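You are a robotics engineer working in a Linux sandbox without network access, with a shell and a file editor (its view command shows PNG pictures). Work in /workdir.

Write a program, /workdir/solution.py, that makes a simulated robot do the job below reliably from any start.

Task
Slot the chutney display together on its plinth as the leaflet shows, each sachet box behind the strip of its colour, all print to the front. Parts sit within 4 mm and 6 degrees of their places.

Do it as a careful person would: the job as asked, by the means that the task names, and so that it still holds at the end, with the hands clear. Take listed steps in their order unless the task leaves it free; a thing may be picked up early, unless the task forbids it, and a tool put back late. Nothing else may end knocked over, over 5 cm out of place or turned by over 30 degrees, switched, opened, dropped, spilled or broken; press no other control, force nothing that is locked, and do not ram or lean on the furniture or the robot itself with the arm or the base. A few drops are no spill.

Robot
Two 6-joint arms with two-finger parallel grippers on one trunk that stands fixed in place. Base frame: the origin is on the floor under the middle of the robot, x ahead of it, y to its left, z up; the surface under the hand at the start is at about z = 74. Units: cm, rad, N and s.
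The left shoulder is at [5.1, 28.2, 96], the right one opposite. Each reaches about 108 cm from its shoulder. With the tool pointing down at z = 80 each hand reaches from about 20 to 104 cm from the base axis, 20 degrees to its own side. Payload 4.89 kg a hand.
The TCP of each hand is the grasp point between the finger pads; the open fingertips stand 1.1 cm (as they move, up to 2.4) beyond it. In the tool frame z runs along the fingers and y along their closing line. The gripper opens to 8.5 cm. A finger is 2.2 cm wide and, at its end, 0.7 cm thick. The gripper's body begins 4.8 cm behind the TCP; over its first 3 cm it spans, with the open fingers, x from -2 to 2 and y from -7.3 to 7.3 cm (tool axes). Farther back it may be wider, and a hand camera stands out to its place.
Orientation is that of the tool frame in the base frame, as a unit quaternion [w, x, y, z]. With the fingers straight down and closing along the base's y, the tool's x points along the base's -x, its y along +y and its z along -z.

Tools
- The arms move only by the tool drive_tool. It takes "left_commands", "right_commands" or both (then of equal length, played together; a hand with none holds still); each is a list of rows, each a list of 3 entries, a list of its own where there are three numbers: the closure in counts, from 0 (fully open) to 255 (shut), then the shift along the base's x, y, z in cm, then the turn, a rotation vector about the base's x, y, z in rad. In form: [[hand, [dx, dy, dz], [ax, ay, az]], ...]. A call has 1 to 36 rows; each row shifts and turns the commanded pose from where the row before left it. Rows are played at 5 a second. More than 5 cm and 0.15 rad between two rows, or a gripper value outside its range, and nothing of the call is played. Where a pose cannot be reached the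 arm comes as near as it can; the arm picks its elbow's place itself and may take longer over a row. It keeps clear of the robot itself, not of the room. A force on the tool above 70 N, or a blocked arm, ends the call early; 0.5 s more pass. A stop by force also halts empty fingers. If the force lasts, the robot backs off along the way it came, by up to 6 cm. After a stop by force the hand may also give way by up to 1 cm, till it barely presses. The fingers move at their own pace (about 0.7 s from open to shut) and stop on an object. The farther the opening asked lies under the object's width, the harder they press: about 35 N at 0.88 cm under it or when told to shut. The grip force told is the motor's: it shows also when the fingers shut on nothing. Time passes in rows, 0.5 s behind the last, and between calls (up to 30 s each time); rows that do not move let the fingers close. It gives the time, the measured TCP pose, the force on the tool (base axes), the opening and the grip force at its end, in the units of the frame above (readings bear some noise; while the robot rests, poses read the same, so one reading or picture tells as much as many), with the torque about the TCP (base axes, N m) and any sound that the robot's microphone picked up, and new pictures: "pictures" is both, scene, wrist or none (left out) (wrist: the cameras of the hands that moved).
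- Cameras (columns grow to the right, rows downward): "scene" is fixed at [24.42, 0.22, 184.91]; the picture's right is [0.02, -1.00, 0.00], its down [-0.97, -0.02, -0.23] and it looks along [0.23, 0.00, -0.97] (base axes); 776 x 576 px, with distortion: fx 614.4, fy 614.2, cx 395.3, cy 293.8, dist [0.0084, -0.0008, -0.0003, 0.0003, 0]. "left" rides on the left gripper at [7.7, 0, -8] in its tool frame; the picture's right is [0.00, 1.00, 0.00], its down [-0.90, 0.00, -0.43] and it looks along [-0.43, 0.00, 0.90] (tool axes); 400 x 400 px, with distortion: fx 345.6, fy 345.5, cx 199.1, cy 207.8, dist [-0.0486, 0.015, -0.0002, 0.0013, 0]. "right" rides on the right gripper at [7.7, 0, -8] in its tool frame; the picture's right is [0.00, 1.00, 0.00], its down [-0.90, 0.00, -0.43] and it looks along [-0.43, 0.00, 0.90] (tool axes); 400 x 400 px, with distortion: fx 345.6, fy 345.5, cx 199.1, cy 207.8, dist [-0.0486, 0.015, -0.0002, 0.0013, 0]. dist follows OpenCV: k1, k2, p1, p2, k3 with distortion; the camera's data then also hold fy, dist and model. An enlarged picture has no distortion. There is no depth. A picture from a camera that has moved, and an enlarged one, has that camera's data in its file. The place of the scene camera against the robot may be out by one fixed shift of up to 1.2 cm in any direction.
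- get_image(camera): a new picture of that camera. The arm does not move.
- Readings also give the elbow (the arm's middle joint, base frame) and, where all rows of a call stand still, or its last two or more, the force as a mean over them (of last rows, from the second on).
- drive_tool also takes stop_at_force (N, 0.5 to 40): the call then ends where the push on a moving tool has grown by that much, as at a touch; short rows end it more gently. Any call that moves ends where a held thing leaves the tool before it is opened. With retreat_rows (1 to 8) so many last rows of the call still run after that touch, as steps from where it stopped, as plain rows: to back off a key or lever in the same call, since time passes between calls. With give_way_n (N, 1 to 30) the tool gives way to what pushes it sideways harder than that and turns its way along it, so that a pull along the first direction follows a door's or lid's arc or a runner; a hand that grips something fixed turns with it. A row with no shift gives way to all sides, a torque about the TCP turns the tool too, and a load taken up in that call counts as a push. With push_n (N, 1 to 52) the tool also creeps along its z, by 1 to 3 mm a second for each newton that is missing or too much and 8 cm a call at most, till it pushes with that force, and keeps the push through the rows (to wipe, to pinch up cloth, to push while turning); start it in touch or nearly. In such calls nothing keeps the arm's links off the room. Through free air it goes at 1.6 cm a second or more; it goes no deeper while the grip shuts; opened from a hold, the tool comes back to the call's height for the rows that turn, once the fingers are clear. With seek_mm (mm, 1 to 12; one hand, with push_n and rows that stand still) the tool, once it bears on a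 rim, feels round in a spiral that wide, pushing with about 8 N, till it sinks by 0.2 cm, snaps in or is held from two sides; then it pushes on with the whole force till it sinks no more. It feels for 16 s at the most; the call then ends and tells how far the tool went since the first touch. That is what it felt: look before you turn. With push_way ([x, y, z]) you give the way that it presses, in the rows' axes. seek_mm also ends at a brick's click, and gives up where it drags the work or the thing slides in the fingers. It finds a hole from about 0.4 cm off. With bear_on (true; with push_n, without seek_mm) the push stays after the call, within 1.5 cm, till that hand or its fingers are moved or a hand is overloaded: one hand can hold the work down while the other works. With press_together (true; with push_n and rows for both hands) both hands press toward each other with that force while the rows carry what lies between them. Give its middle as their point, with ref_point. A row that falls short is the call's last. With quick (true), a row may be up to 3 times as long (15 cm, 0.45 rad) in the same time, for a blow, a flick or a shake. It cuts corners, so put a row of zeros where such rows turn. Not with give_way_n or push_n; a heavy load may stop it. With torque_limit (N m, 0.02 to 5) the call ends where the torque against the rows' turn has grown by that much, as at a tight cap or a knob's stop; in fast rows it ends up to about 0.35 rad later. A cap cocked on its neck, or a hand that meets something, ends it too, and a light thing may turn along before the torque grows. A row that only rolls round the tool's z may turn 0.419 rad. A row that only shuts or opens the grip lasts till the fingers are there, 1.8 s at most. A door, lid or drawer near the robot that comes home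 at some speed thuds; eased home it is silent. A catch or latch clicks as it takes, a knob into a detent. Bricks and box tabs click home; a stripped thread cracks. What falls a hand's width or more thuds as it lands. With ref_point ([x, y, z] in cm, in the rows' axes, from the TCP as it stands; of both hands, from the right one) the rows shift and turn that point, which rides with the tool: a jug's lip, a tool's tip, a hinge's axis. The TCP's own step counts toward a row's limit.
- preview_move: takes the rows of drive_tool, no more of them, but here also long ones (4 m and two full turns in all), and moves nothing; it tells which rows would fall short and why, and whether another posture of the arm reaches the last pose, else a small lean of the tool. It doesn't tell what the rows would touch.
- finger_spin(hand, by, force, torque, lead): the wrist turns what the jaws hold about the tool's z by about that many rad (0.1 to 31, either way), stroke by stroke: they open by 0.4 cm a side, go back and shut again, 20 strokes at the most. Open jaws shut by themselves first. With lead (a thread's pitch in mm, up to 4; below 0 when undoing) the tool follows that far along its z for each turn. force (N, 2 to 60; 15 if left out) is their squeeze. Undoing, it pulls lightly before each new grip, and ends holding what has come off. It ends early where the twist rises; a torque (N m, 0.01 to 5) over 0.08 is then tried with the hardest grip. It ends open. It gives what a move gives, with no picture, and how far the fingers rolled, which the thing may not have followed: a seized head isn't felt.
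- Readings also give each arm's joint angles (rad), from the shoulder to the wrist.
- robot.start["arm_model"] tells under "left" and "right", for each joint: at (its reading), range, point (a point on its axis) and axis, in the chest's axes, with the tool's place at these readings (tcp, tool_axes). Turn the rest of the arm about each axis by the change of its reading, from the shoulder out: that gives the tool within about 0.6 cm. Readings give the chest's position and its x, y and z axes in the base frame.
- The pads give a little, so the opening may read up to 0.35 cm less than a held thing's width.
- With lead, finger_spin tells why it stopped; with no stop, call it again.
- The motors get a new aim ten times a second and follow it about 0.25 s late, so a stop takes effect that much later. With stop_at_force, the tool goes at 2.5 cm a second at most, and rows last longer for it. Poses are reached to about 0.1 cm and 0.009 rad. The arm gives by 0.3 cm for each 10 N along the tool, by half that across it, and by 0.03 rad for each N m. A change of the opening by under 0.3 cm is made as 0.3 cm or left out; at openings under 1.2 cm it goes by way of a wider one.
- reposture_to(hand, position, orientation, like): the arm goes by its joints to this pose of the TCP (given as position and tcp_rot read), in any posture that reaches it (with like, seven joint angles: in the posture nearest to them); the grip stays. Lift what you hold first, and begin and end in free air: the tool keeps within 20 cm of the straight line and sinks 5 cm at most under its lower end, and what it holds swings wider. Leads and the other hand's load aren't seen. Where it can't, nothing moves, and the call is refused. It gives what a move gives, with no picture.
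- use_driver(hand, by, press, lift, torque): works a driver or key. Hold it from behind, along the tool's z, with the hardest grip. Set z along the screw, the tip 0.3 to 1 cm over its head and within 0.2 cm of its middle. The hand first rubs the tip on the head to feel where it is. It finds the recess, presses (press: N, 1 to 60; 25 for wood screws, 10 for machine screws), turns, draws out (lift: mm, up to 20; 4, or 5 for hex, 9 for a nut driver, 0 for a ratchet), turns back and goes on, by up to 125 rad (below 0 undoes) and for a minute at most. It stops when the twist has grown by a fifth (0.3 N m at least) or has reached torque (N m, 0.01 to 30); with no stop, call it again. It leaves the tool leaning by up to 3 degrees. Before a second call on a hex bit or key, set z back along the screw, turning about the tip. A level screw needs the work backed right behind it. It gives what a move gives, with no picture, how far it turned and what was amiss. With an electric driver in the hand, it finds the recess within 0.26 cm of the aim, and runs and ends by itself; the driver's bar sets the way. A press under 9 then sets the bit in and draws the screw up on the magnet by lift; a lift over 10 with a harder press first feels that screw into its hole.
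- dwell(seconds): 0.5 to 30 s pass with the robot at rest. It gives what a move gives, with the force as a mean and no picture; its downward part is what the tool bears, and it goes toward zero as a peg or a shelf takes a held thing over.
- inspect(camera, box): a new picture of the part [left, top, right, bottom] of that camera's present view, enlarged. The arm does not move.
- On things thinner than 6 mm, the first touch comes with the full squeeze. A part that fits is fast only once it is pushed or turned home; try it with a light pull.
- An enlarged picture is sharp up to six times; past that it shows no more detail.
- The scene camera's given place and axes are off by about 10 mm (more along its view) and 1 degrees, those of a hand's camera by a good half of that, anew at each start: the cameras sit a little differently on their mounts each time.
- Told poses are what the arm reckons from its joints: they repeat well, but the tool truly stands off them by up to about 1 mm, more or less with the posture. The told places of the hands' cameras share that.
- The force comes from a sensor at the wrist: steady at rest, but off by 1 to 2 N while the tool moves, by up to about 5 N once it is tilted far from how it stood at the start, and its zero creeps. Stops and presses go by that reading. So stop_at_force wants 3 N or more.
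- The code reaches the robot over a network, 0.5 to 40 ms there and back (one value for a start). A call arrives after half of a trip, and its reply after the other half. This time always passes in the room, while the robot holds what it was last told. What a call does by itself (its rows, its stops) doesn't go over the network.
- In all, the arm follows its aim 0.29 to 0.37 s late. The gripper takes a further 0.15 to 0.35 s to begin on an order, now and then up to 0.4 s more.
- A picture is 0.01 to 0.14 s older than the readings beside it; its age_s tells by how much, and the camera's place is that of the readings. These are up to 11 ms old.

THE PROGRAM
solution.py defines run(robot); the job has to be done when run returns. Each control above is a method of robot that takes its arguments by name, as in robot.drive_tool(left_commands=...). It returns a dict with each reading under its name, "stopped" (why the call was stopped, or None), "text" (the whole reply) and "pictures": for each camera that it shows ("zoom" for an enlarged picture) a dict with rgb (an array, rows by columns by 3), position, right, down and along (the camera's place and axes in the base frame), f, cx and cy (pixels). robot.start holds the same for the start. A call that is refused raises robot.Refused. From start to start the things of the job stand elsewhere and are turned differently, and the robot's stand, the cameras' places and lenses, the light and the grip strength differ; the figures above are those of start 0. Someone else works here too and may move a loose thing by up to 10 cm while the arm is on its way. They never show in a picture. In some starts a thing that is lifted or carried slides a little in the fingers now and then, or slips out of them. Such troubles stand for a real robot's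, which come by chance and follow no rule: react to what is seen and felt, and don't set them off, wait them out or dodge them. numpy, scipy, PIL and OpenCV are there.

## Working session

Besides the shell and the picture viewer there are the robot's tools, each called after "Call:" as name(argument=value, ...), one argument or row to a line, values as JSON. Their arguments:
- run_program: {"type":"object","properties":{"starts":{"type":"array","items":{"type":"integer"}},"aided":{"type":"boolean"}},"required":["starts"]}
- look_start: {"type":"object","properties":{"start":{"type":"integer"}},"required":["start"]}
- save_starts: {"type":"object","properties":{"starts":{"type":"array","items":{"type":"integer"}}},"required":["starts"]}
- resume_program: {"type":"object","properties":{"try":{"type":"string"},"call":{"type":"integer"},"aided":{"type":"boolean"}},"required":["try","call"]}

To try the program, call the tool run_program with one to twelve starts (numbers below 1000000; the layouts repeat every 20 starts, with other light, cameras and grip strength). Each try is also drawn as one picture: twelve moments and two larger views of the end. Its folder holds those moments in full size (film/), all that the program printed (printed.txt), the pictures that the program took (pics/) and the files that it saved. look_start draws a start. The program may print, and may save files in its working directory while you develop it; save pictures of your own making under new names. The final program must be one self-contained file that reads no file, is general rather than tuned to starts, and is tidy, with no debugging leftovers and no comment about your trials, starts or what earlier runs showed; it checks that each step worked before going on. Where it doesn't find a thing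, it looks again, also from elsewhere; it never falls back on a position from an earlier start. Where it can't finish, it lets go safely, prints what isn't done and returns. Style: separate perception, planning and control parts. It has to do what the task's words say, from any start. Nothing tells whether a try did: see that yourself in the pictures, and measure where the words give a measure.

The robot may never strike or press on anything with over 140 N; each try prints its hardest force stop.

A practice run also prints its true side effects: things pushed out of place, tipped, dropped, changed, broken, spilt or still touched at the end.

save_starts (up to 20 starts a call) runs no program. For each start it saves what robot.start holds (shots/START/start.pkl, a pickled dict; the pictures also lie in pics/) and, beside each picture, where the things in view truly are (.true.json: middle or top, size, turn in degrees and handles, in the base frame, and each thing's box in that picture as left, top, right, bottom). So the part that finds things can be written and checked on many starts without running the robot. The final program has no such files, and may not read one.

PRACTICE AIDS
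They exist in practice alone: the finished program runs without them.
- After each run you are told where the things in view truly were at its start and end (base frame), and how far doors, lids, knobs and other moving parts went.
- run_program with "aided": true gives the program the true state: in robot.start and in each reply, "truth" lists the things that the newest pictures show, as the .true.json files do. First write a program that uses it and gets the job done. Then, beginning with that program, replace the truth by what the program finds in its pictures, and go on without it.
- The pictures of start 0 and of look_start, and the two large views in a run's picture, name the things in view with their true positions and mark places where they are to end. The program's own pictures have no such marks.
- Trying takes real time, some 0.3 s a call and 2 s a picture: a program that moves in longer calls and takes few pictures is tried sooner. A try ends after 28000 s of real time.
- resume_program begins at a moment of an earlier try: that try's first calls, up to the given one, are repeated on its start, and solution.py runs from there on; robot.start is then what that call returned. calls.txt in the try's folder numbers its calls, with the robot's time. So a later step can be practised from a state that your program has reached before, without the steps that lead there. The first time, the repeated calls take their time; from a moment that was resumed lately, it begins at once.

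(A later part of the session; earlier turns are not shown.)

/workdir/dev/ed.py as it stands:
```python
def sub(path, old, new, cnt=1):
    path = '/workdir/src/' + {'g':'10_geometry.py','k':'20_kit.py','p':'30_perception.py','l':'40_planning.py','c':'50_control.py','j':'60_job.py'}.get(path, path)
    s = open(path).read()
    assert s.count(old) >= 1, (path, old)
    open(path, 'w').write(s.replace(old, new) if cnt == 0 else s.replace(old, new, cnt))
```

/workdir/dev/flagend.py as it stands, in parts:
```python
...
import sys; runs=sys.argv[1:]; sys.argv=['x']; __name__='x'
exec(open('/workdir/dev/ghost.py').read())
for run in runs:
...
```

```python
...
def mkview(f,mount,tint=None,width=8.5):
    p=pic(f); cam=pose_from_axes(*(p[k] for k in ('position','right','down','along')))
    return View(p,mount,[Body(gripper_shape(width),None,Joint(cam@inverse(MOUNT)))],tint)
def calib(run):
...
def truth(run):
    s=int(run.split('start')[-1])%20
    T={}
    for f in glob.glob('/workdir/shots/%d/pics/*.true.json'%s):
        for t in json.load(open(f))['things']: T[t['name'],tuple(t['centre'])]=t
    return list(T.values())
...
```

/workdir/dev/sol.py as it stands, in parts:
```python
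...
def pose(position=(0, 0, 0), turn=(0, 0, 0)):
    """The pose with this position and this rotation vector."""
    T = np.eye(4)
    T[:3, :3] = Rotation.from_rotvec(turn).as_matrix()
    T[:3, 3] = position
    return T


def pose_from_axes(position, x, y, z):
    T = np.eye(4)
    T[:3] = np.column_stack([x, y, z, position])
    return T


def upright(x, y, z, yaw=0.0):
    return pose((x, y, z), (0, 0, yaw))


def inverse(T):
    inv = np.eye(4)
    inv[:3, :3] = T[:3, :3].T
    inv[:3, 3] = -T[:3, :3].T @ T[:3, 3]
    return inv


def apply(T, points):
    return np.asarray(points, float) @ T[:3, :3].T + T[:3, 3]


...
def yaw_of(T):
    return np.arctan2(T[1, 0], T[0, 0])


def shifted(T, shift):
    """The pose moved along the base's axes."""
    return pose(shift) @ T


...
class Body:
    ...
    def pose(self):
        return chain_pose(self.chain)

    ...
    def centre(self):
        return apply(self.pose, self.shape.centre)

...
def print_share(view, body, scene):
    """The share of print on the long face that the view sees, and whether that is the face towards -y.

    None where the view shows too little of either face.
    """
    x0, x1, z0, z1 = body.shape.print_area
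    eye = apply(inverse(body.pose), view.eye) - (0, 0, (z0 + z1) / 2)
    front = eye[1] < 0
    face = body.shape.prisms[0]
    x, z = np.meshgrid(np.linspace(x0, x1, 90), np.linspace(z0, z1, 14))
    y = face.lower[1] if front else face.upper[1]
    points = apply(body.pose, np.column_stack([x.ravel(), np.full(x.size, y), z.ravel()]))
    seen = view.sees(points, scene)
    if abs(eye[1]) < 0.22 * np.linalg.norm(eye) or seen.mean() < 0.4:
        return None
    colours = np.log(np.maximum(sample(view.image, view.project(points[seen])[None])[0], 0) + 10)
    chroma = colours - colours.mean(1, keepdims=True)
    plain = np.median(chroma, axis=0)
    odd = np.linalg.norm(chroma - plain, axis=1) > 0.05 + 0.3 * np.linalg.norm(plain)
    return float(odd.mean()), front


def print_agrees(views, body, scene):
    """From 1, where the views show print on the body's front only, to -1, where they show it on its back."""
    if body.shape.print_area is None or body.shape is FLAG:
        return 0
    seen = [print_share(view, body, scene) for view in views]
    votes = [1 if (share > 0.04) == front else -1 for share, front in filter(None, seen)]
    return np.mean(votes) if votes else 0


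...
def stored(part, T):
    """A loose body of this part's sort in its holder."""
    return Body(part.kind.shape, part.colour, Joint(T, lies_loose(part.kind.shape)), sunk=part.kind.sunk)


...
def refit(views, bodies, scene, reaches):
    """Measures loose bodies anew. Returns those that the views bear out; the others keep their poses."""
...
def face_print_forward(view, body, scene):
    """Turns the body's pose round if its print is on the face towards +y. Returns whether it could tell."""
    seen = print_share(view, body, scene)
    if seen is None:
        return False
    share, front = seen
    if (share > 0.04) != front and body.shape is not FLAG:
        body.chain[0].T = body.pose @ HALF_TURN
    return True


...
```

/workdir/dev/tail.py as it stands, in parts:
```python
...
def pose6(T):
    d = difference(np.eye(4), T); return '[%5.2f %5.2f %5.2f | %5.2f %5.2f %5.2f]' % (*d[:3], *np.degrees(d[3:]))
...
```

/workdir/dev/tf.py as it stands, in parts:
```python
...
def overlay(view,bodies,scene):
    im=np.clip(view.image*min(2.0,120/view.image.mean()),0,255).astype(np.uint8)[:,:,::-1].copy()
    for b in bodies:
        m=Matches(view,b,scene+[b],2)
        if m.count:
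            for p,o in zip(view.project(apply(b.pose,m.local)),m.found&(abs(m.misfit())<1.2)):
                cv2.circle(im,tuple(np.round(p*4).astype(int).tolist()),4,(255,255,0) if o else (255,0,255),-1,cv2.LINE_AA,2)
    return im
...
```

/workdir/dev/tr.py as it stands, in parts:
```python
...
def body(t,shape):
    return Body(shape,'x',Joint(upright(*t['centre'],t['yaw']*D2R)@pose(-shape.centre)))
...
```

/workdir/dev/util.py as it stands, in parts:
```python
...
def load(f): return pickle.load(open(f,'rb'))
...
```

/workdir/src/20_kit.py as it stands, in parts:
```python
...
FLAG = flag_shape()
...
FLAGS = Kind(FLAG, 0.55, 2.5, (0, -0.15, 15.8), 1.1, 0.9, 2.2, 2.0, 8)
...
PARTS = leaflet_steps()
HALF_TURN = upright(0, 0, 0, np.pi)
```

View /tmp/a.png

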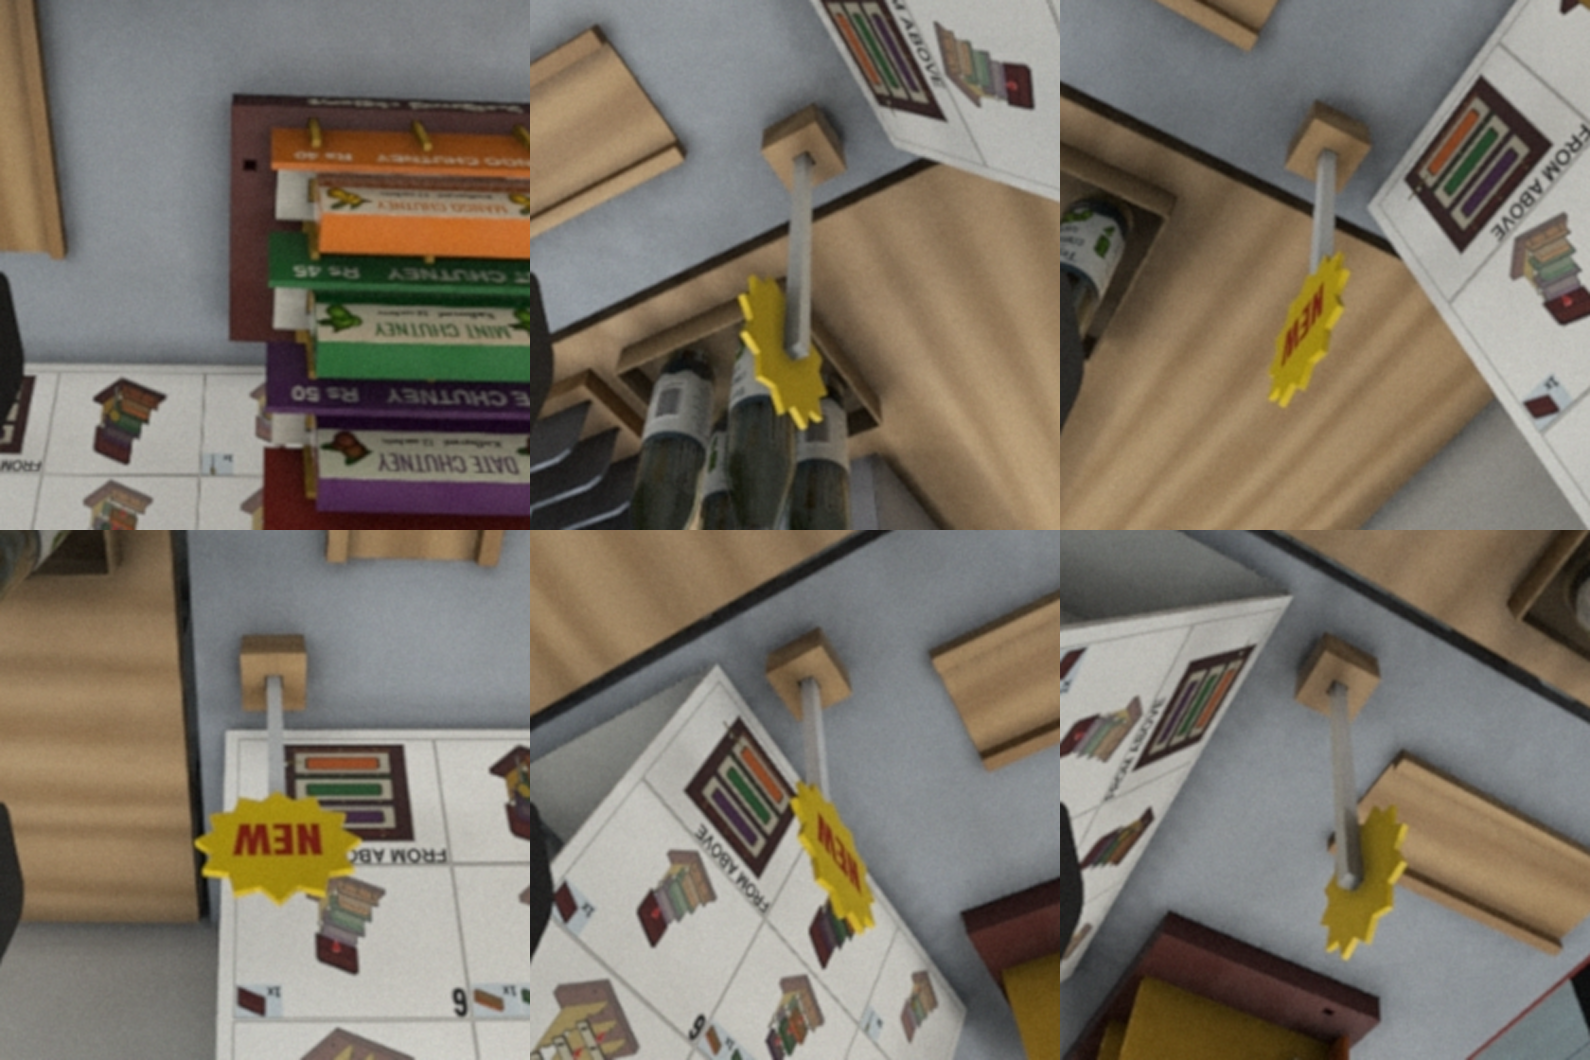

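```bash
cd /workdir && D=runs/068_start60/pics; f(){ ls $D/$1_*.png; }; python3 dev/mont.py /tmp/a.png 4 400 $(f 258) $(f 263) $(f 285) $(f 291) $(f 300) $(f 319) $(f 325) $(f 334); grep -v '#DEV$' src/50_control.py; grep -n "print_agrees\|print_share\|face_print" src/*.py
```

```text
# ======================================================================================
# Control
# ======================================================================================

TRAVEL, CARRY, APPROACH, CREEP = 4.5, 3.0, 0.5, 0.25  # cm a row
COUNTS_PER_CM = 255 / FULLY_OPEN
MOST_ROWS = 36
FORCE_ERROR = 3.0  # of the wrist's sensor, in N for each rad that the tool is tilted


class Setback(Exception):
    """A step did not work out."""


class OutOfReach(Setback):
    """An arm cannot get to where a step needs it."""


@dataclass
class Load:
    """A part in the hand."""
    part: Part
    body: Body          # rides with the tool
    grasp: Grasp
    origin: np.ndarray  # where it was gripped
    home: np.ndarray    # where it stood in its holder

    @property
    def in_hand(self):
        return chain_pose(self.body.chain[1:])


class Arm:
    """One arm with its gripper and its camera. Both arms share the dict of readings."""

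    def __init__(self, robot, readings, name):
        self.robot, self.readings, self.name = robot, readings, name
        self.side = 1 if name == "left" else -1
        self.aim = self.pose
        self.closure = 0
        self.load, self.lost_hold = None, False
        self.mount = Joint(np.eye(4))
        self.tint = None
        self.first_view = View(robot.start["pictures"][name], self.mount)
        self.first_pose = self.pose

    @property
    def pose(self):
        w, x, y, z = self.readings[f"{self.name}_tcp_rot"]
        return pose(self.readings[f"{self.name}_position"], Rotation.from_quat([x, y, z, w]).as_rotvec())

    @property
    def width(self):
        return self.readings[f"{self.name}_width"]

    @property
    def force(self):
        return np.array(self.readings[f"{self.name}_contact_force"])

    @property
    def holding(self):
        """Whether the fingers press on something as wide as the load."""
        width = self.load.grasp.width
        pressing = self.readings[f"{self.name}_grip_force"] > 2 and not self.lost_hold
        return pressing and 0.4 * width < self.width < width + 0.3

    def check_load(self):
        """Takes the load's body along to where the tool is, and makes sure that it is still held."""
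        self.load.body.chain[0].T = self.pose
        if not self.holding:
            raise Setback("it slipped out of the fingers")

    def grip(self, part, grasp, home):
        """Shuts the fingers on a part, which becomes the load."""
        body = held(part, self.pose, inverse(grasp.grip))
        self.load = Load(part, body, grasp, body.pose, home)
        self.squeeze()

    def squeeze(self):
        width = self.load.grasp.width
        self.set_opening(width - self.load.part.kind.squeeze_across(width))
        if not self.holding:
            self.wait(2)

    def release(self, farther=3.0):
        """Opens the fingers a little and draws them back off the load."""
        load, self.load = self.load, None
        self.set_opening(max(load.grasp.width, self.width) + load.part.kind.slack)
        self.move([backed(self.aim, load.grasp.depth + farther)], APPROACH, guard=8)

    def carrying(self, in_hand, goal):
        """The tool pose that brings a held part's foot to the goal's with no further turn."""
        return shifted(self.aim, (goal - self.pose @ in_hand)[:3, 3])

    def _rows(self, goals, pace, turn):
        rows, last = [], self.aim
        for goal in goals:
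            for step in steps_between(last, whole_steps(last, goal), pace, turn):
                rows.append([self.closure, (step - last)[:3, 3].tolist(), turn_of(step @ inverse(last)).tolist()])
                last = step
        return rows, last

    def _still(self, count):
        return [[self.closure, [0, 0, 0], [0, 0, 0]]] * count

    def _play(self, rows, **options):
        for first in range(0, len(rows), MOST_ROWS):
            try:
                reply = self.robot.drive_tool(**{f"{self.name}_commands": rows[first:first + MOST_ROWS]}, **options)
            except self.robot.Refused as refusal:
                raise Setback(f"a move was refused ({refusal})")
            self.readings.update(reply)
            if reply["stopped"]:
                self.lost_hold |= "left the tool" in reply["stopped"]
                return False
        return True

    def can_reach(self, goals):
        rows, _ = self._rows(goals, pace=60, turn=0.8)
        return not rows or "short" not in self.robot.preview_move(**{f"{self.name}_commands": rows})["text"]

    def move(self, goals, pace=TRAVEL, guard=None):
        """Goes through the poses, stopping at a touch of `guard` N. Returns whether it got to the last."""
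        rows, last = self._rows(goals, pace, turn=0.12)
        if not rows:
            return True
        allowance = FORCE_ERROR * np.linalg.norm(tool_angles(self.aim)[1:])
        finished = self._play(rows + self._still(2), **({"stop_at_force": guard + allowance} if guard else {}))
        miss = difference(last, self.pose)
        shift, turn = np.linalg.norm(miss[:3]), np.linalg.norm(miss[3:])
        # The tilt is carried on from the command, so that the drive's rounding of it does not add up.
        sent, reached = tool_angles(last), tool_angles(self.pose)
        tilt = sent[1:] if np.linalg.norm((sent - reached)[1:]) < DRIVE_STEP[3] else reached[1:]
        self.aim = tool_pose(self.pose[:3, 3], reached[0], tilt)
        return finished and shift < 0.6 and turn < 0.03

    def feel_in(self, force):
        """Presses down and feels round in a small spiral for the opening."""
        self._play(self._still(2), push_n=force, push_way=[0, 0, -1], seek_mm=3)
        self.aim = shifted(self.aim, (self.pose - self.aim)[:3, 3])

    def rub(self, shift, force):
        """Moves the tool sideways while it presses along its fingers."""
        rows, _ = self._rows([shifted(self.aim, shift)], APPROACH, turn=0.12)
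        self._play(rows + self._still(2), push_n=force)
        self.aim = shifted(self.aim, (self.pose - self.aim)[:3, 3])

    def go(self, goals, pace=TRAVEL):
        """A move through free air, which has to arrive."""
        if not self.move(goals, pace):
            raise Setback(f"the {self.name} arm did not get where it was sent")

    def set_opening(self, opening):
        closure = int(np.clip(round((FULLY_OPEN - opening) * COUNTS_PER_CM), 0, 255))
        if closure != self.closure:
            self.closure, self.lost_hold = closure, False
            self._play(self._still(2))

    def wait(self, seconds):
        self.readings.update(self.robot.dwell(seconds=seconds))

    def outline(self):
        """The gripper as a body that may hide things."""
        return Body(gripper_shape(round(max(self.width, 0), 1)), None, Joint(self.pose))

    def picture(self, points=None):
        """A new picture, enlarged on the points if these fill only a part of it."""
        if points is not None:
            pixels = self.first_view.project(apply(self.first_pose @ inverse(self.pose), points))
            size = self.first_view.size
            half = max(np.ptp(pixels, axis=0).max() / 2 + 18, 70)
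            if half < 0.43 * size.min():
                middle = np.clip((pixels.min(0) + pixels.max(0)) / 2, half, size - half)
                box = [int(value) for value in np.r_[middle - half, middle + half]]
                return self.robot.inspect(camera=self.name, box=box)["pictures"]["zoom"]
        return self.robot.get_image(camera=self.name)["pictures"][self.name]
src/30_perception.py:377:def print_share(view, body, scene):
src/30_perception.py:399:def print_agrees(views, body, scene):
src/30_perception.py:403:    seen = [print_share(view, body, scene) for view in views]
src/30_perception.py:574:def face_print_forward(view, body, scene):
src/30_perception.py:576:    seen = print_share(view, body, scene)
src/35_fallen.py:141:            log("      guess %.2f/%d cover %.2f print %.1f label %.1f turned %.1f" % (share, weight, cover, print_agrees(views, guess, scene), label_agrees(views, guess, scene), turned), guess.centre, level)  #DEV
src/35_fallen.py:143:                markings = print_agrees(views, guess, scene) + label_agrees(views, guess, scene)
src/60_job.py:272:        if body.shape.print_area and not face_print_forward(view, body, self.scene):
src/60_job.py:627:            log("   display %.2f" % support(matches, *self.display, view=views[0])[0], "cover %.2f" % coverage(views[0], body, self.scene), truth_error(self, body), "print", body.shape.print_area and print_share(views[0], body, self.scene))  #DEV
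src/60_job.py:631:                    if min(agrees(views[:1], body, self.scene) for agrees in (print_agrees, label_agrees)) < -0.5:
```

View /tmp/a.png

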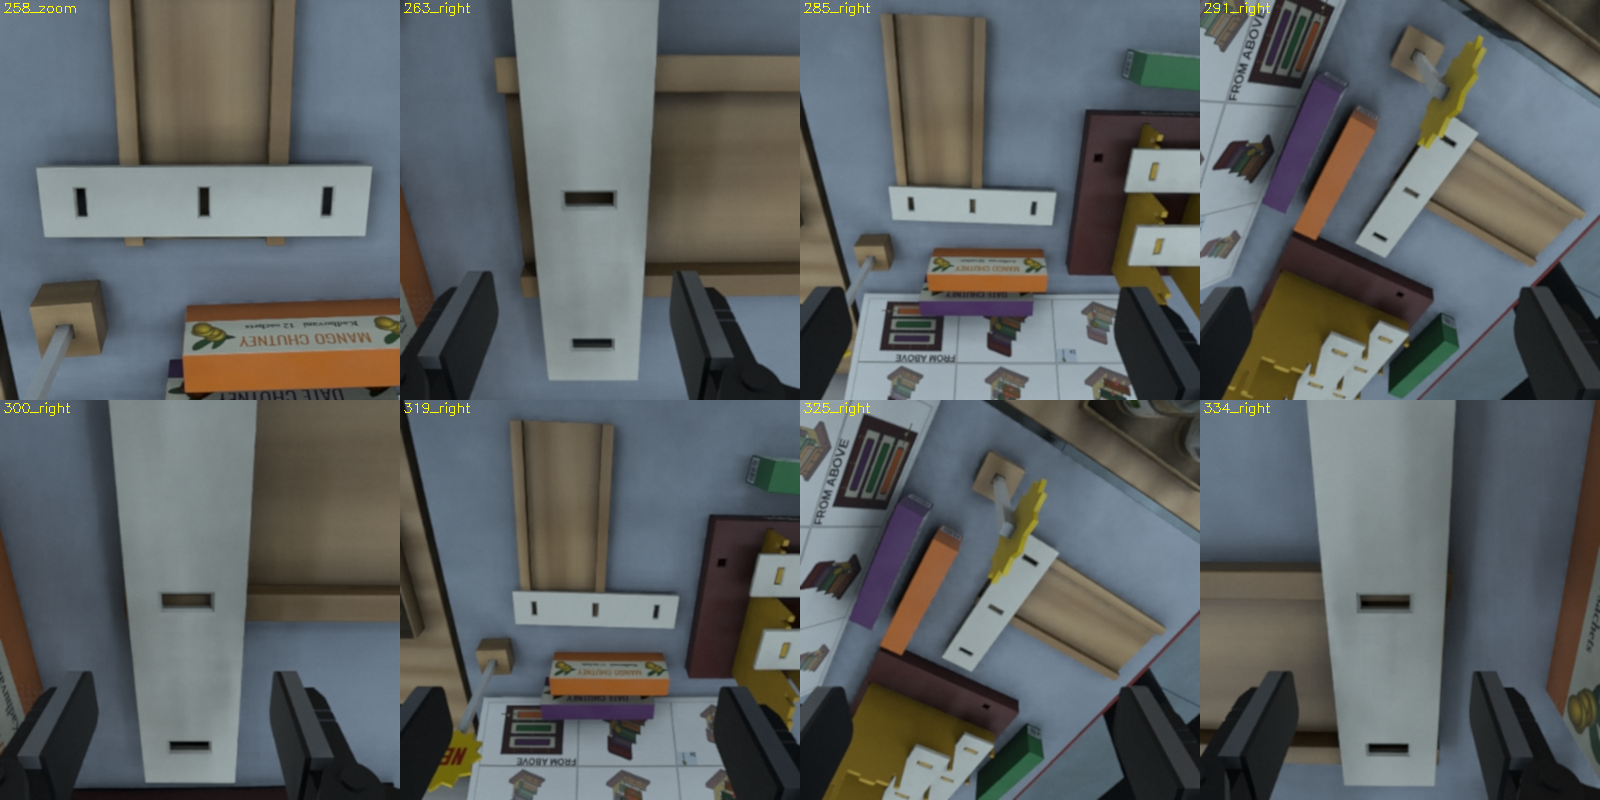

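```bash
cd /workdir && sed -n 95,190p src/35_fallen.py | grep -v '#DEV$'; sed -n 60,112p src/40_planning.py; cat dev/tf.py dev/ed.py; ls runs | awk -F_ '{print $1}' | uniq -c | awk '{printf "%s:%s ",$2,$1}'; ls runs/*/calib.pk | wc -l; df -h /workdir | tail -1
```

```text
def twins(shape):
    """The turns of a shape that leave the silhouette of its coloured solid about the same."""
    if shape is RIB:
        return [np.eye(4)]
    solid = shape.prisms[0]
    middle = (solid.lower + solid.upper) / 2
    count = 12 if shape is FLAG else 2
    return [pose(middle, (0, 2 * np.pi * k / count, 0)) @ flip @ pose(-middle)
            for k in range(count) for flip in (np.eye(4), HALF_TURN)]


def levelled(body, levels):
    """The body laid flat on the face that is nearly at the bottom, and on one of these levels if it is near that."""
    T, shape = body.pose, body.shape
    axis = np.abs(T[2, :3]).argmax()
    middle = body.centre
    T = pose(middle, np.cross(T[:3, axis] * np.sign(T[2, axis]), UP)) @ pose(-middle) @ T
    drop = min(np.array(levels) - apply(T, shape.corners)[:, 2].min(), key=abs)
    play = np.r_[ANY_PLAY[:3], np.where(np.arange(3) == axis, ANY_PLAY[3:], 0.002)]
    if abs(drop) < 0.35:
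        T, play[axis] = raised(T, drop), 0.01
    return Body(shape, body.colour, Joint(T, play))


def locate(views, part, last, scene, spot):
    """The body of a part that lies any way up near a spot on the table, or None. last is its last known pose."""
    shape, silhouettes = part.kind.shape, Silhouettes(views, part, scene, spot)
    poses = silhouettes.search(last)
    fullest = max(0.002, *map(silhouettes.score, poses))

    def evidence(guess, reaches):
        matches = fit(views, [guess], scene, reaches)
        return sum(2 * match.hits - match.count for match in matches), support(matches, guess)[0]

    guesses = [Body(shape, part.colour, Joint(T @ twin, ANY_PLAY)) for T in poses for twin in twins(shape)
               if silhouettes.score(T @ twin) > 0.2 * fullest]
    guesses = sorted(guesses, key=lambda guess: evidence(guess, (12, 8)), reverse=True)[:8]
    rated = []
    for free in guesses:
        free.chain[0].loosen(ANY_PLAY)
        for level in (False, True):
            guess = levelled(free, spot[2] + np.array([0, TREADS.rest, STAND_TOP, PLINTH_TOP])) if level else free
            weight, share = evidence(guess, (7, 5, 3, 2))
            cover = silhouettes.score(guess.pose) / fullest
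            turned = np.linalg.norm(difference(last, guess.pose)[3:])
            if share > 0.57 and weight > 50 and cover > 0.3:
                markings = print_agrees(views, guess, scene) + label_agrees(views, guess, scene)
                likelihood = 0.5 + 0.5 * cover + 0.2 * markings + 0.25 * level - 0.08 * turned
                rated.append((weight * likelihood, guess))
    if not rated:
        return None
    return max(rated, key=lambda entry: entry[0])[1]


def patches_of(view, colour, scene, table):
    """The spots on the table where the view shows a patch of the colour that no known body accounts for."""
    mask = (unexplained(view, colour, scene, table) > 0.5).astype(np.uint8)
    _, _, stats, middles = cv2.connectedComponentsWithStats(cv2.morphologyEx(mask, cv2.MORPH_OPEN, disc(2)))
    spots = view.cast(middles[1:], table)
    areas = stats[1:, cv2.CC_STAT_AREA] * (np.linalg.norm(spots - view.eye, axis=1) / view.focal[0]) ** 2
    return list(spots[areas > 8])


def stand_round(slot, table, offset=0.0):
    """The stand that has its middle this far from a board's slot."""
    T = upright(*slot[:2, 3], table, yaw_of(slot)) @ pose((0, offset, 0))
    return Body(STAND, "wood", Joint(T, (0.5, 0.5, 0.01, 0.001, 0.001, 0.03)))


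def full_stand(bodies, table):
    """The stand while all the boards among the bodies are still in it, or None."""
    boards = [body for body in bodies if body.shape in (RIB, STRIP, HEADER)]
    if len(boards) != len(STAND_SLOTS):
        return None
    middle = np.mean([board.centre for board in boards], axis=0)
    return stand_round(min(boards, key=lambda board: np.linalg.norm((board.centre - middle)[:2])).pose, table)


def find_stand(views, slot, cover, last, table, scene):
    """The stand, from the pose of a board in any one of its slots; the last known one where the views do not show it.

    cover is the colour of a part that may lie on it.
    """
    guesses = [stand_round(slot, table, offset) for offset in STAND_SLOTS]
    top = np.array([point for point, area in STAND.prisms[0].patches(1.0) if area[2] > 0])
    shares = np.array([0.05 * bool(last and np.linalg.norm(guess.centre - last.centre) < 2) for guess in guesses])
    for (k, guess), view in itertools.product(enumerate(guesses), views):
        points = apply(guess.pose, top)
        wood = sample(np.maximum(view.likeness("wood"), 0.4 * view.likeness(cover)), view.project(points)[None])[0]
        shares[k] += np.mean(view.sees(points, scene) * (wood - 0.35)) / len(views)
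    stand = guesses[shares.argmax()]
    fit(views, [stand], scene, (8, 5, 3, 2))
    return stand if shares.max() > 0.08 else last
    return pose(position, (*tilt, 0)) @ upright(0, 0, 0, heading) @ POINTING_DOWN


def tool_angles(T):
    """The heading and the tilt of a tool pose, as one array."""
    axis = np.cross(-UP, T[:3, 2])
    tilt = axis / max(np.linalg.norm(axis), 1e-9) * np.arccos(np.clip(-T[2, 2], -1, 1))
    return np.r_[yaw_of(pose(turn=-tilt) @ T @ POINTING_DOWN), tilt[:2]]


def workable(T):
    """Whether the wrist is well within its range at this tool pose."""
    heading, *tilt = tool_angles(T)
    return abs(heading) < MOST_HEADING and np.linalg.norm(tilt) < MOST_TILT


def viewpoint(target, heading, slant, distance, floor):
    """The tool pose whose camera looks at the target, slanted from the vertical along the heading.

    It stands farther off than the distance where the fingers would else be lower than the floor.
    """
    across = np.array([np.sin(heading), -np.cos(heading)])
    T = tool_pose((0, 0, 0), heading, across * (slant - CAMERA_SLANT))
    sight = np.array([np.sin(slant) * np.cos(heading), np.sin(slant) * np.sin(heading), -np.cos(slant)])
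    from_camera = -T[:3, :3] @ CAMERA_PLACE
    distance = max(distance, (floor + 2 - target[2] - from_camera[2]) / np.cos(slant))
    return shifted(T, target - distance * sight + from_camera)


def inspection_poses(body, floor):
    """Tool poses that show a part's top and one of its long faces, best first."""
    heading = wrap(2 * yaw_of(body.pose) + np.pi) / 2
    choices = ((0, 22), (0, 16), (0, -20), (40, 25), (-40, 25), (90, 10), (-90, 10))
    return [viewpoint(body.centre, heading + np.radians(turn), np.radians(slant), 34, floor) for turn, slant in choices]


def watching_poses(side, part, place, plinth_yaw, floor):
    """Tool poses from which the arm on this side sees a part go into its place, best first."""
    target = apply(place, part.kind.shape.centre * (1, 1, 0.6)) + 0.5 * part.kind.entry * UP
    slant = np.radians(58 if part.kind in (HEADERS, FLAGS) else 50)
    angles = (72, 85, 95) if part.kind is RIBS else (48, 60, 72, 85)
    return [viewpoint(target, plinth_yaw + np.pi / 2 - side * np.radians(angle), slant - steeper, distance, floor)
            for distance, steeper in ((42, 0), (48, 0), (38, 0.2)) for angle in angles]


def by_corner(shape, depth, play):
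    """The poses, relative to its seat, by which a board goes into a groove hardly longer than itself.

    It goes in by one corner, well inside the groove, is slid up to the groove's end and only then is levelled.
    """
    corner, end = np.array([shape.lower[0], 0, 0]), -0.15 - play
    stages = ((0.25 + play, HOVER, 2.5), (0.25 + play, 0.5, 2.5), (0.25 + play, -0.55, 2.5), (end, -0.55, 2.5),
              (end, -0.55, 0), (0, -0.1 - depth, 0))
import sys; sys.path.insert(0,'/workdir/dev')
src=''.join(open(f).read() for f in sorted(__import__('glob').glob('/workdir/src/[0-9]*.py')))
exec(src); exec(open('/workdir/dev/snap.py').read())
import glob, time
np.set_printoptions(precision=2,suppress=True,linewidth=170)
V='-v' in sys.argv
def log(*a):
    if V: print(*a)
def dump(*a): pass
def pose6(T):
    d = difference(np.eye(4), T); return '[%5.2f %5.2f %5.2f | %5.2f %5.2f %5.2f]' % (*d[:3], *np.degrees(d[3:]))
def overlay(view,bodies,scene):
    im=np.clip(view.image*min(2.0,120/view.image.mean()),0,255).astype(np.uint8)[:,:,::-1].copy()
    for b in bodies:
        m=Matches(view,b,scene+[b],2)
        if m.count:
            for p,o in zip(view.project(apply(b.pose,m.local)),m.found&(abs(m.misfit())<1.2)):
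                cv2.circle(im,tuple(np.round(p*4).astype(int).tolist()),4,(255,255,0) if o else (255,0,255),-1,cv2.LINE_AA,2)
    return im
KEY={'left rib': 'rib', 'lowest tread': 'tread', 'orange box': 'mango', 'green box': 'mint','header':'header','flag':'star flag','orange strip':'orange front','purple strip':'purple front','green strip':'green front'}
def sub(path, old, new, cnt=1):
    path = '/workdir/src/' + {'g':'10_geometry.py','k':'20_kit.py','p':'30_perception.py','l':'40_planning.py','c':'50_control.py','j':'60_job.py'}.get(path, path)
    s = open(path).read()
    assert s.count(old) >= 1, (path, old)
    open(path, 'w').write(s.replace(old, new) if cnt == 0 else s.replace(old, new, cnt))
002:1 003:1 004:1 005:1 006:12 007:1 008:1 009:1 010:1 011:1 012:1 013:1 014:1 015:1 016:1 017:3 018:2 019:2 020:3 021:3 022:6 023:2 024:2 025:6 026:1 027:8 028:1 029:4 030:1 031:4 032:1 033:1 034:1 035:1 036:1 037:1 038:6 039:1 040:1 041:1 042:6 043:1 044:1 045:1 046:1 047:1 048:4 049:5 050:1 051:1 052:5 053:1 054:1 055:1 056:6 057:2 058:1 059:6 060:6 061:1 062:1 063:4 064:1 065:1 066:1 067:6 068:6 38
/dev/vda        252G   10G   72G  13% /
```

```bash
cd /workdir && python3 - <<'E'
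import sys; sys.path.insert(0,'/workdir/dev')
from ed import sub
sub('p','''    chroma = colours - colours.mean(1, keepdims=True)
''','''    if body.shape is FLAG:  # only its red lettering counts, not the grey pole on its back
        return float(np.mean(colours[:, 0] - colours[:, 1] > 0.55)), front
    chroma = colours - colours.mean(1, keepdims=True)
''')
sub('p','if body.shape.print_area is None or body.shape is FLAG:','if body.shape.print_area is None:')
sub('p','''    if (share > 0.04) != front and body.shape is not FLAG:
        body.chain[0].T = body.pose @ HALF_TURN
''','''    if (share > 0.04) != front:
        face = body.shape.prisms[0]
        middle = (face.lower + face.upper) / 2
        body.chain[0].T = body.pose @ pose(middle) @ HALF_TURN @ pose(-middle)
        refit([view], [body], scene, (12, 8, 5, 3, 2))
''')
E
cat > dev/flagprint.py <<'E'
# the flag's red share in all pictures of a try that show it in its foot, and the facing test from both guesses
import sys; runs=sys.argv[1:]; sys.argv=['x']; __name__='x'
exec(open('/workdir/dev/ghost.py').read())
for run in runs:
    r=calib(run)
    if r is None: continue
    F,i,plinth,mounts,tints=r
    t=[t for t in truth(run) if t['name'].startswith('star flag')]
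    if not t: continue
    t=t[0]; yaw=np.radians(t['yaw']); table=plinth.pose[2,3]
    T=upright(0,0,table+FLAGS.rest,yaw); T=shifted(T,(*(np.array(t['centre'])-apply(T,FLAG.centre))[:2],0))
    fr,bk,flips=[],[],[]
    for k,f in enumerate(F[1:-8],1):
        side='left' if 'left' in f else 'right'
        if 'zoom' in f:
            d=json.load(open(f.replace('.png','.json'))); side='right' if d['position'][1]<plinth.centre[1] else 'left'
        d=json.load(open(f.replace('.png','.json')))
        cam=pose_from_axes(*(d[k] for k in ('position','right','down','along'))); loc=apply(inverse(cam),apply(T,(0,0,18)))
        px=d['f']*loc[:2]/loc[2]+(d['cx'],d['cy'])
        if loc[2]<5 or px.min()<10 or px.max()>390: continue
        v=mkview(f,mounts[side],tints[side]); b=stored(PARTS[-1],T)
        if b not in refit([v],[b],[b],(12,8,5,3,2)): continue
        s=print_share(v,b,[b])
        if s is None: continue
        (fr if s[1] else bk).append(s[0])
        if 'zoom' in f and np.linalg.norm(px-200)<150 and d['f']>600:
            m=np.array([0,-.55,0]); w=stored(PARTS[-1],b.pose@pose(m)@HALF_TURN@pose(-m)); ok=w in refit([v],[w],[w],(12,8,5,3,2))
            face_print_forward(v,w,[w]); flips.append('%s wrong fit %s -> %s'%(os.path.basename(f)[:3],ok,pose6(inverse(b.pose)@w.pose)))
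    print(os.path.basename(run),'front',len(fr),np.sort(fr)[:3],'back',len(bk),np.sort(bk)[::-1][:3],*flips,flush=True)
E
time python3 dev/flagprint.py runs/068_* runs/067_*
```

```text
068_start58 front 6 [0.   0.04 0.05] back 0 [] 518 wrong fit True -> [-0.00  0.82 -0.08 |  2.85  0.02 -0.85]
068_start59 front 2 [0.38 0.49] back 0 [] 529 wrong fit True -> [ 0.01  0.90 -0.06 |  3.21 -0.06 -0.29]
068_start60 front 5 [0.33 0.42 0.42] back 0 [] 606 wrong fit True -> [ 0.00  0.81 -0.11 |  2.83  0.01  1.26]
068_start61 front 7 [0. 0. 0.] back 0 [] 530 wrong fit True -> [-0.03  0.65 -0.08 |  2.35  0.06  1.80]
068_start62 front 10 [0.35 0.36 0.38] back 0 [] 523 wrong fit True -> [ 0.00  0.00 -0.05 | -0.05 -0.00  0.01]
067_start51 front 2 [0.33 0.42] back 0 [] 534 wrong fit True -> [-0.03  0.91 -0.04 |  3.29  0.08 -0.29]
067_start52 front 2 [0.43 0.48] back 0 [] 527 wrong fit True -> [-0.02  0.88 -0.15 |  3.00  0.09 -0.54]
067_start53 front 2 [0.45 0.49] back 0 [] 512 wrong fit True -> [-0.00  0.87 -0.08 |  3.03  0.02 -0.45]
067_start55 front 2 [0.4  0.48] back 0 [] 536 wrong fit True -> [-0.00  0.86 -0.06 |  3.08 -0.02  0.67]
067_start56 front 3 [0.45 0.46 0.49] back 0 [] 523 wrong fit True -> [-0.03  0.81 -0.12 |  2.81  0.07  0.08]
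real	0m13.159s
user	0m12.584s
sys	0m0.295s
```

```bash
cd /workdir && python3 - <<'E'
import sys; sys.path.insert(0,'/workdir/dev')
from ed import sub
sub('p','''body.pose @ pose(middle) @ HALF_TURN @ pose(-middle)
        refit''','''upright(*apply(body.pose, middle), yaw_of(body.pose) + np.pi) @ pose(-middle)
        refit''')
s=open('/workdir/dev/flagprint.py').read()
s=s.replace("        (fr if s[1] else bk).append(s[0])\n","""        (fr if s[1] else bk).append(s[0])
        if (s[0]<0.2 if s[1] else s[0]>0.01):
            im=overlay(v,[b],[]); cv2.putText(im,'%s %s %.2f %s'%(run[-7:],os.path.basename(f)[:3],*s),(4,18),0,.6,(0,255,255),2); ODD.append(im)
""").replace("for run in runs:","ODD=[]\nfor run in runs:")
s+="""if ODD:
    ODD=ODD[:12]; ODD+=[np.zeros_like(ODD[0])]*(-len(ODD)%4); cv2.imwrite('/tmp/a.png',np.vstack([np.hstack(ODD[i:i+4]) for i in range(0,len(ODD),4)]))
"""
open('/workdir/dev/flagprint.py','w').write(s)
E
time python3 dev/flagprint.py runs/068_* runs/067_* runs/063_* runs/060_* runs/059_* runs/056_* runs/052_* runs/049_* runs/048_*
```

```text
068_start58 front 6 [0.   0.04 0.05] back 0 [] 518 wrong fit True -> [-0.00  0.81 -0.11 |  2.80  0.02 -0.85]
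068_start59 front 2 [0.38 0.49] back 0 [] 529 wrong fit True -> [ 0.01  0.90 -0.08 |  3.17 -0.06 -0.28]
068_start60 front 5 [0.33 0.42 0.42] back 0 [] 606 wrong fit True -> [-0.00  0.81 -0.15 |  2.77  0.02  1.27]
068_start61 front 7 [0. 0. 0.] back 0 [] 530 wrong fit True -> [-0.03  0.65 -0.11 |  2.30  0.06  1.81]
068_start62 front 10 [0.35 0.36 0.38] back 0 [] 523 wrong fit True -> [ 0.00  0.00 -0.08 | -0.09 -0.00  0.01]
067_start51 front 2 [0.33 0.42] back 0 [] 534 wrong fit True -> [-0.03  0.91 -0.08 |  3.23  0.08 -0.29]
067_start52 front 2 [0.43 0.48] back 0 [] 527 wrong fit True -> [-0.02  0.88 -0.19 |  2.95  0.09 -0.54]
067_start53 front 2 [0.45 0.49] back 0 [] 512 wrong fit True -> [-0.00  0.86 -0.11 |  2.98  0.02 -0.44]
067_start55 front 2 [0.4  0.48] back 0 [] 536 wrong fit True -> [-0.00  0.86 -0.09 |  3.03 -0.02  0.67]
067_start56 front 3 [0.45 0.46 0.49] back 0 [] 523 wrong fit True -> [-0.03  0.81 -0.14 |  2.77  0.07  0.08]
063_start41 front 9 [0.11 0.24 0.25] back 0 [] 631 wrong fit True -> [ 0.00  0.00 -0.05 | -0.07 -0.00 -0.00]
063_start48 front 7 [0.2  0.2  0.21] back 0 [] 546 wrong fit True -> [ 0.00  0.00 -0.05 | -0.06 -0.00 -0.00]
063_start49 front 2 [0.49 0.5 ] back 0 [] 556 wrong fit True -> [ 0.02  0.96 -0.05 |  3.43 -0.10 -0.20]
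063_start50 front 2 [0.52 0.53] back 0 []
060_start41 front 3 [0.38 0.46 0.47] back 0 []
060_start42 front 6 [0.21 0.22 0.25] back 0 [] 521 wrong fit True -> [-0.00  0.00 -0.09 | -0.11  0.00  0.01]
060_start43 front 3 [0.34 0.37 0.52] back 0 [] 535 wrong fit True -> [-0.04  0.46 -0.08 |  1.59  0.13  0.65]
060_start44 front 19 [0.16 0.16 0.17] back 1 [0.] 696 wrong fit True -> [-0.02  0.83 -0.12 |  2.85  0.07  0.97]
060_start45 front 3 [0.38 0.48 0.49] back 0 [] 593 wrong fit True -> [ 0.03  0.84 -0.12 |  2.90 -0.12  0.39]
060_start47 front 3 [0.38 0.45 0.62] back 0 [] 650 wrong fit True -> [ 0.00  0.00 -0.06 | -0.07 -0.00  0.00]
059_start35 front 4 [0.34 0.35 0.4 ] back 1 [0.] 588 wrong fit True -> [-0.04  0.83 -0.08 |  2.93  0.12  1.20]
059_start36 front 6 [0.05 0.06 0.06] back 0 [] 518 wrong fit True -> [ 0.00  0.01 -0.10 | -0.12 -0.00  0.01]
059_start37 front 3 [0.31 0.36 0.43] back 0 [] 539 wrong fit True -> [-0.05  1.06 -0.19 |  3.57  0.13  0.76]
059_start38 front 6 [0. 0. 0.] back 0 [] 519 wrong fit True -> [ 0.03  0.86 -0.10 |  3.02 -0.11 -0.81]
059_start39 front 3 [0.44 0.47 0.51] back 0 [] 531 wrong fit True -> [-0.02  0.82 -0.07 |  2.94  0.05  1.01]
059_start40 front 6 [0. 0. 0.] back 0 [] 679 wrong fit True -> [-0.03  0.83 -0.09 |  2.91  0.09 -0.10]
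056_start1 front 9 [0. 0. 0.] back 1 [0.] 717 wrong fit True -> [ 0.00  0.00 -0.05 | -0.06 -0.00  0.00]
056_start11 front 4 [0.02 0.37 0.48] back 1 [0.] 808 wrong fit True -> [-0.00  0.00 -0.03 | -0.03  0.00  0.01]
056_start16 front 1 [0.45] back 0 []
056_start17 front 2 [0.   0.47] back 0 []
056_start3 front 6 [0.45 0.46 0.46] back 0 []
056_start8 front 5 [0.4  0.4  0.43] back 1 [0.] 844 wrong fit True -> [-0.00  0.00 -0.08 | -0.09 -0.01  0.00]
052_start0 front 2 [0.44 0.51] back 0 []
052_start10 front 6 [0.   0.14 0.3 ] back 1 [0.]
052_start17 front 6 [0.4  0.41 0.41] back 0 []
052_start2 front 8 [0.11 0.11 0.17] back 0 [] 754 wrong fit True -> [-0.00  0.00 -0.07 | -0.08 -0.00  0.01]
052_start6 front 3 [0.36 0.37 0.38] back 0 []
049_start13 front 4 [0.43 0.47 0.48] back 1 [0.] 745 wrong fit True -> [-0.00  0.85 -0.05 |  3.02  0.00 -0.18]
049_start15 front 2 [0.48 0.49] back 0 []
049_start18 front 8 [0.01 0.11 0.13] back 1 [0.] 712 wrong fit True -> [-0.00  0.00 -0.08 | -0.08  0.01  0.04]
049_start5 front 4 [0.33 0.39 0.41] back 1 [0.] 724 wrong fit True -> [-0.05  0.86 -0.05 |  3.07  0.16  0.07]
049_start7 front 9 [0. 0. 0.] back 2 [0. 0.] 696 wrong fit True -> [ 0.00  0.00 -0.09 | -0.11 -0.02 -0.01]
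048_start12 front 2 [0.42 0.48] back 0 [] 631 wrong fit True -> [ 0.03  0.93 -0.14 |  3.20 -0.12 -0.08]
048_start14 front 3 [0.32 0.33 0.55] back 0 [] 645 wrong fit True -> [ 0.00  0.00 -0.12 | -0.15 -0.01 -0.04]
048_start4 front 9 [0.15 0.22 0.22] back 0 [] 641 wrong fit True -> [ 0.00  0.00 -0.05 | -0.07 -0.00 -0.00]
048_start9 front 3 [0.5  0.51 0.63] back 0 [] 698 wrong fit True -> [-0.00  0.00 -0.04 | -0.05  0.01 -0.00]
real	0m40.671s
user	0m36.508s
sys	0m0.901s
```

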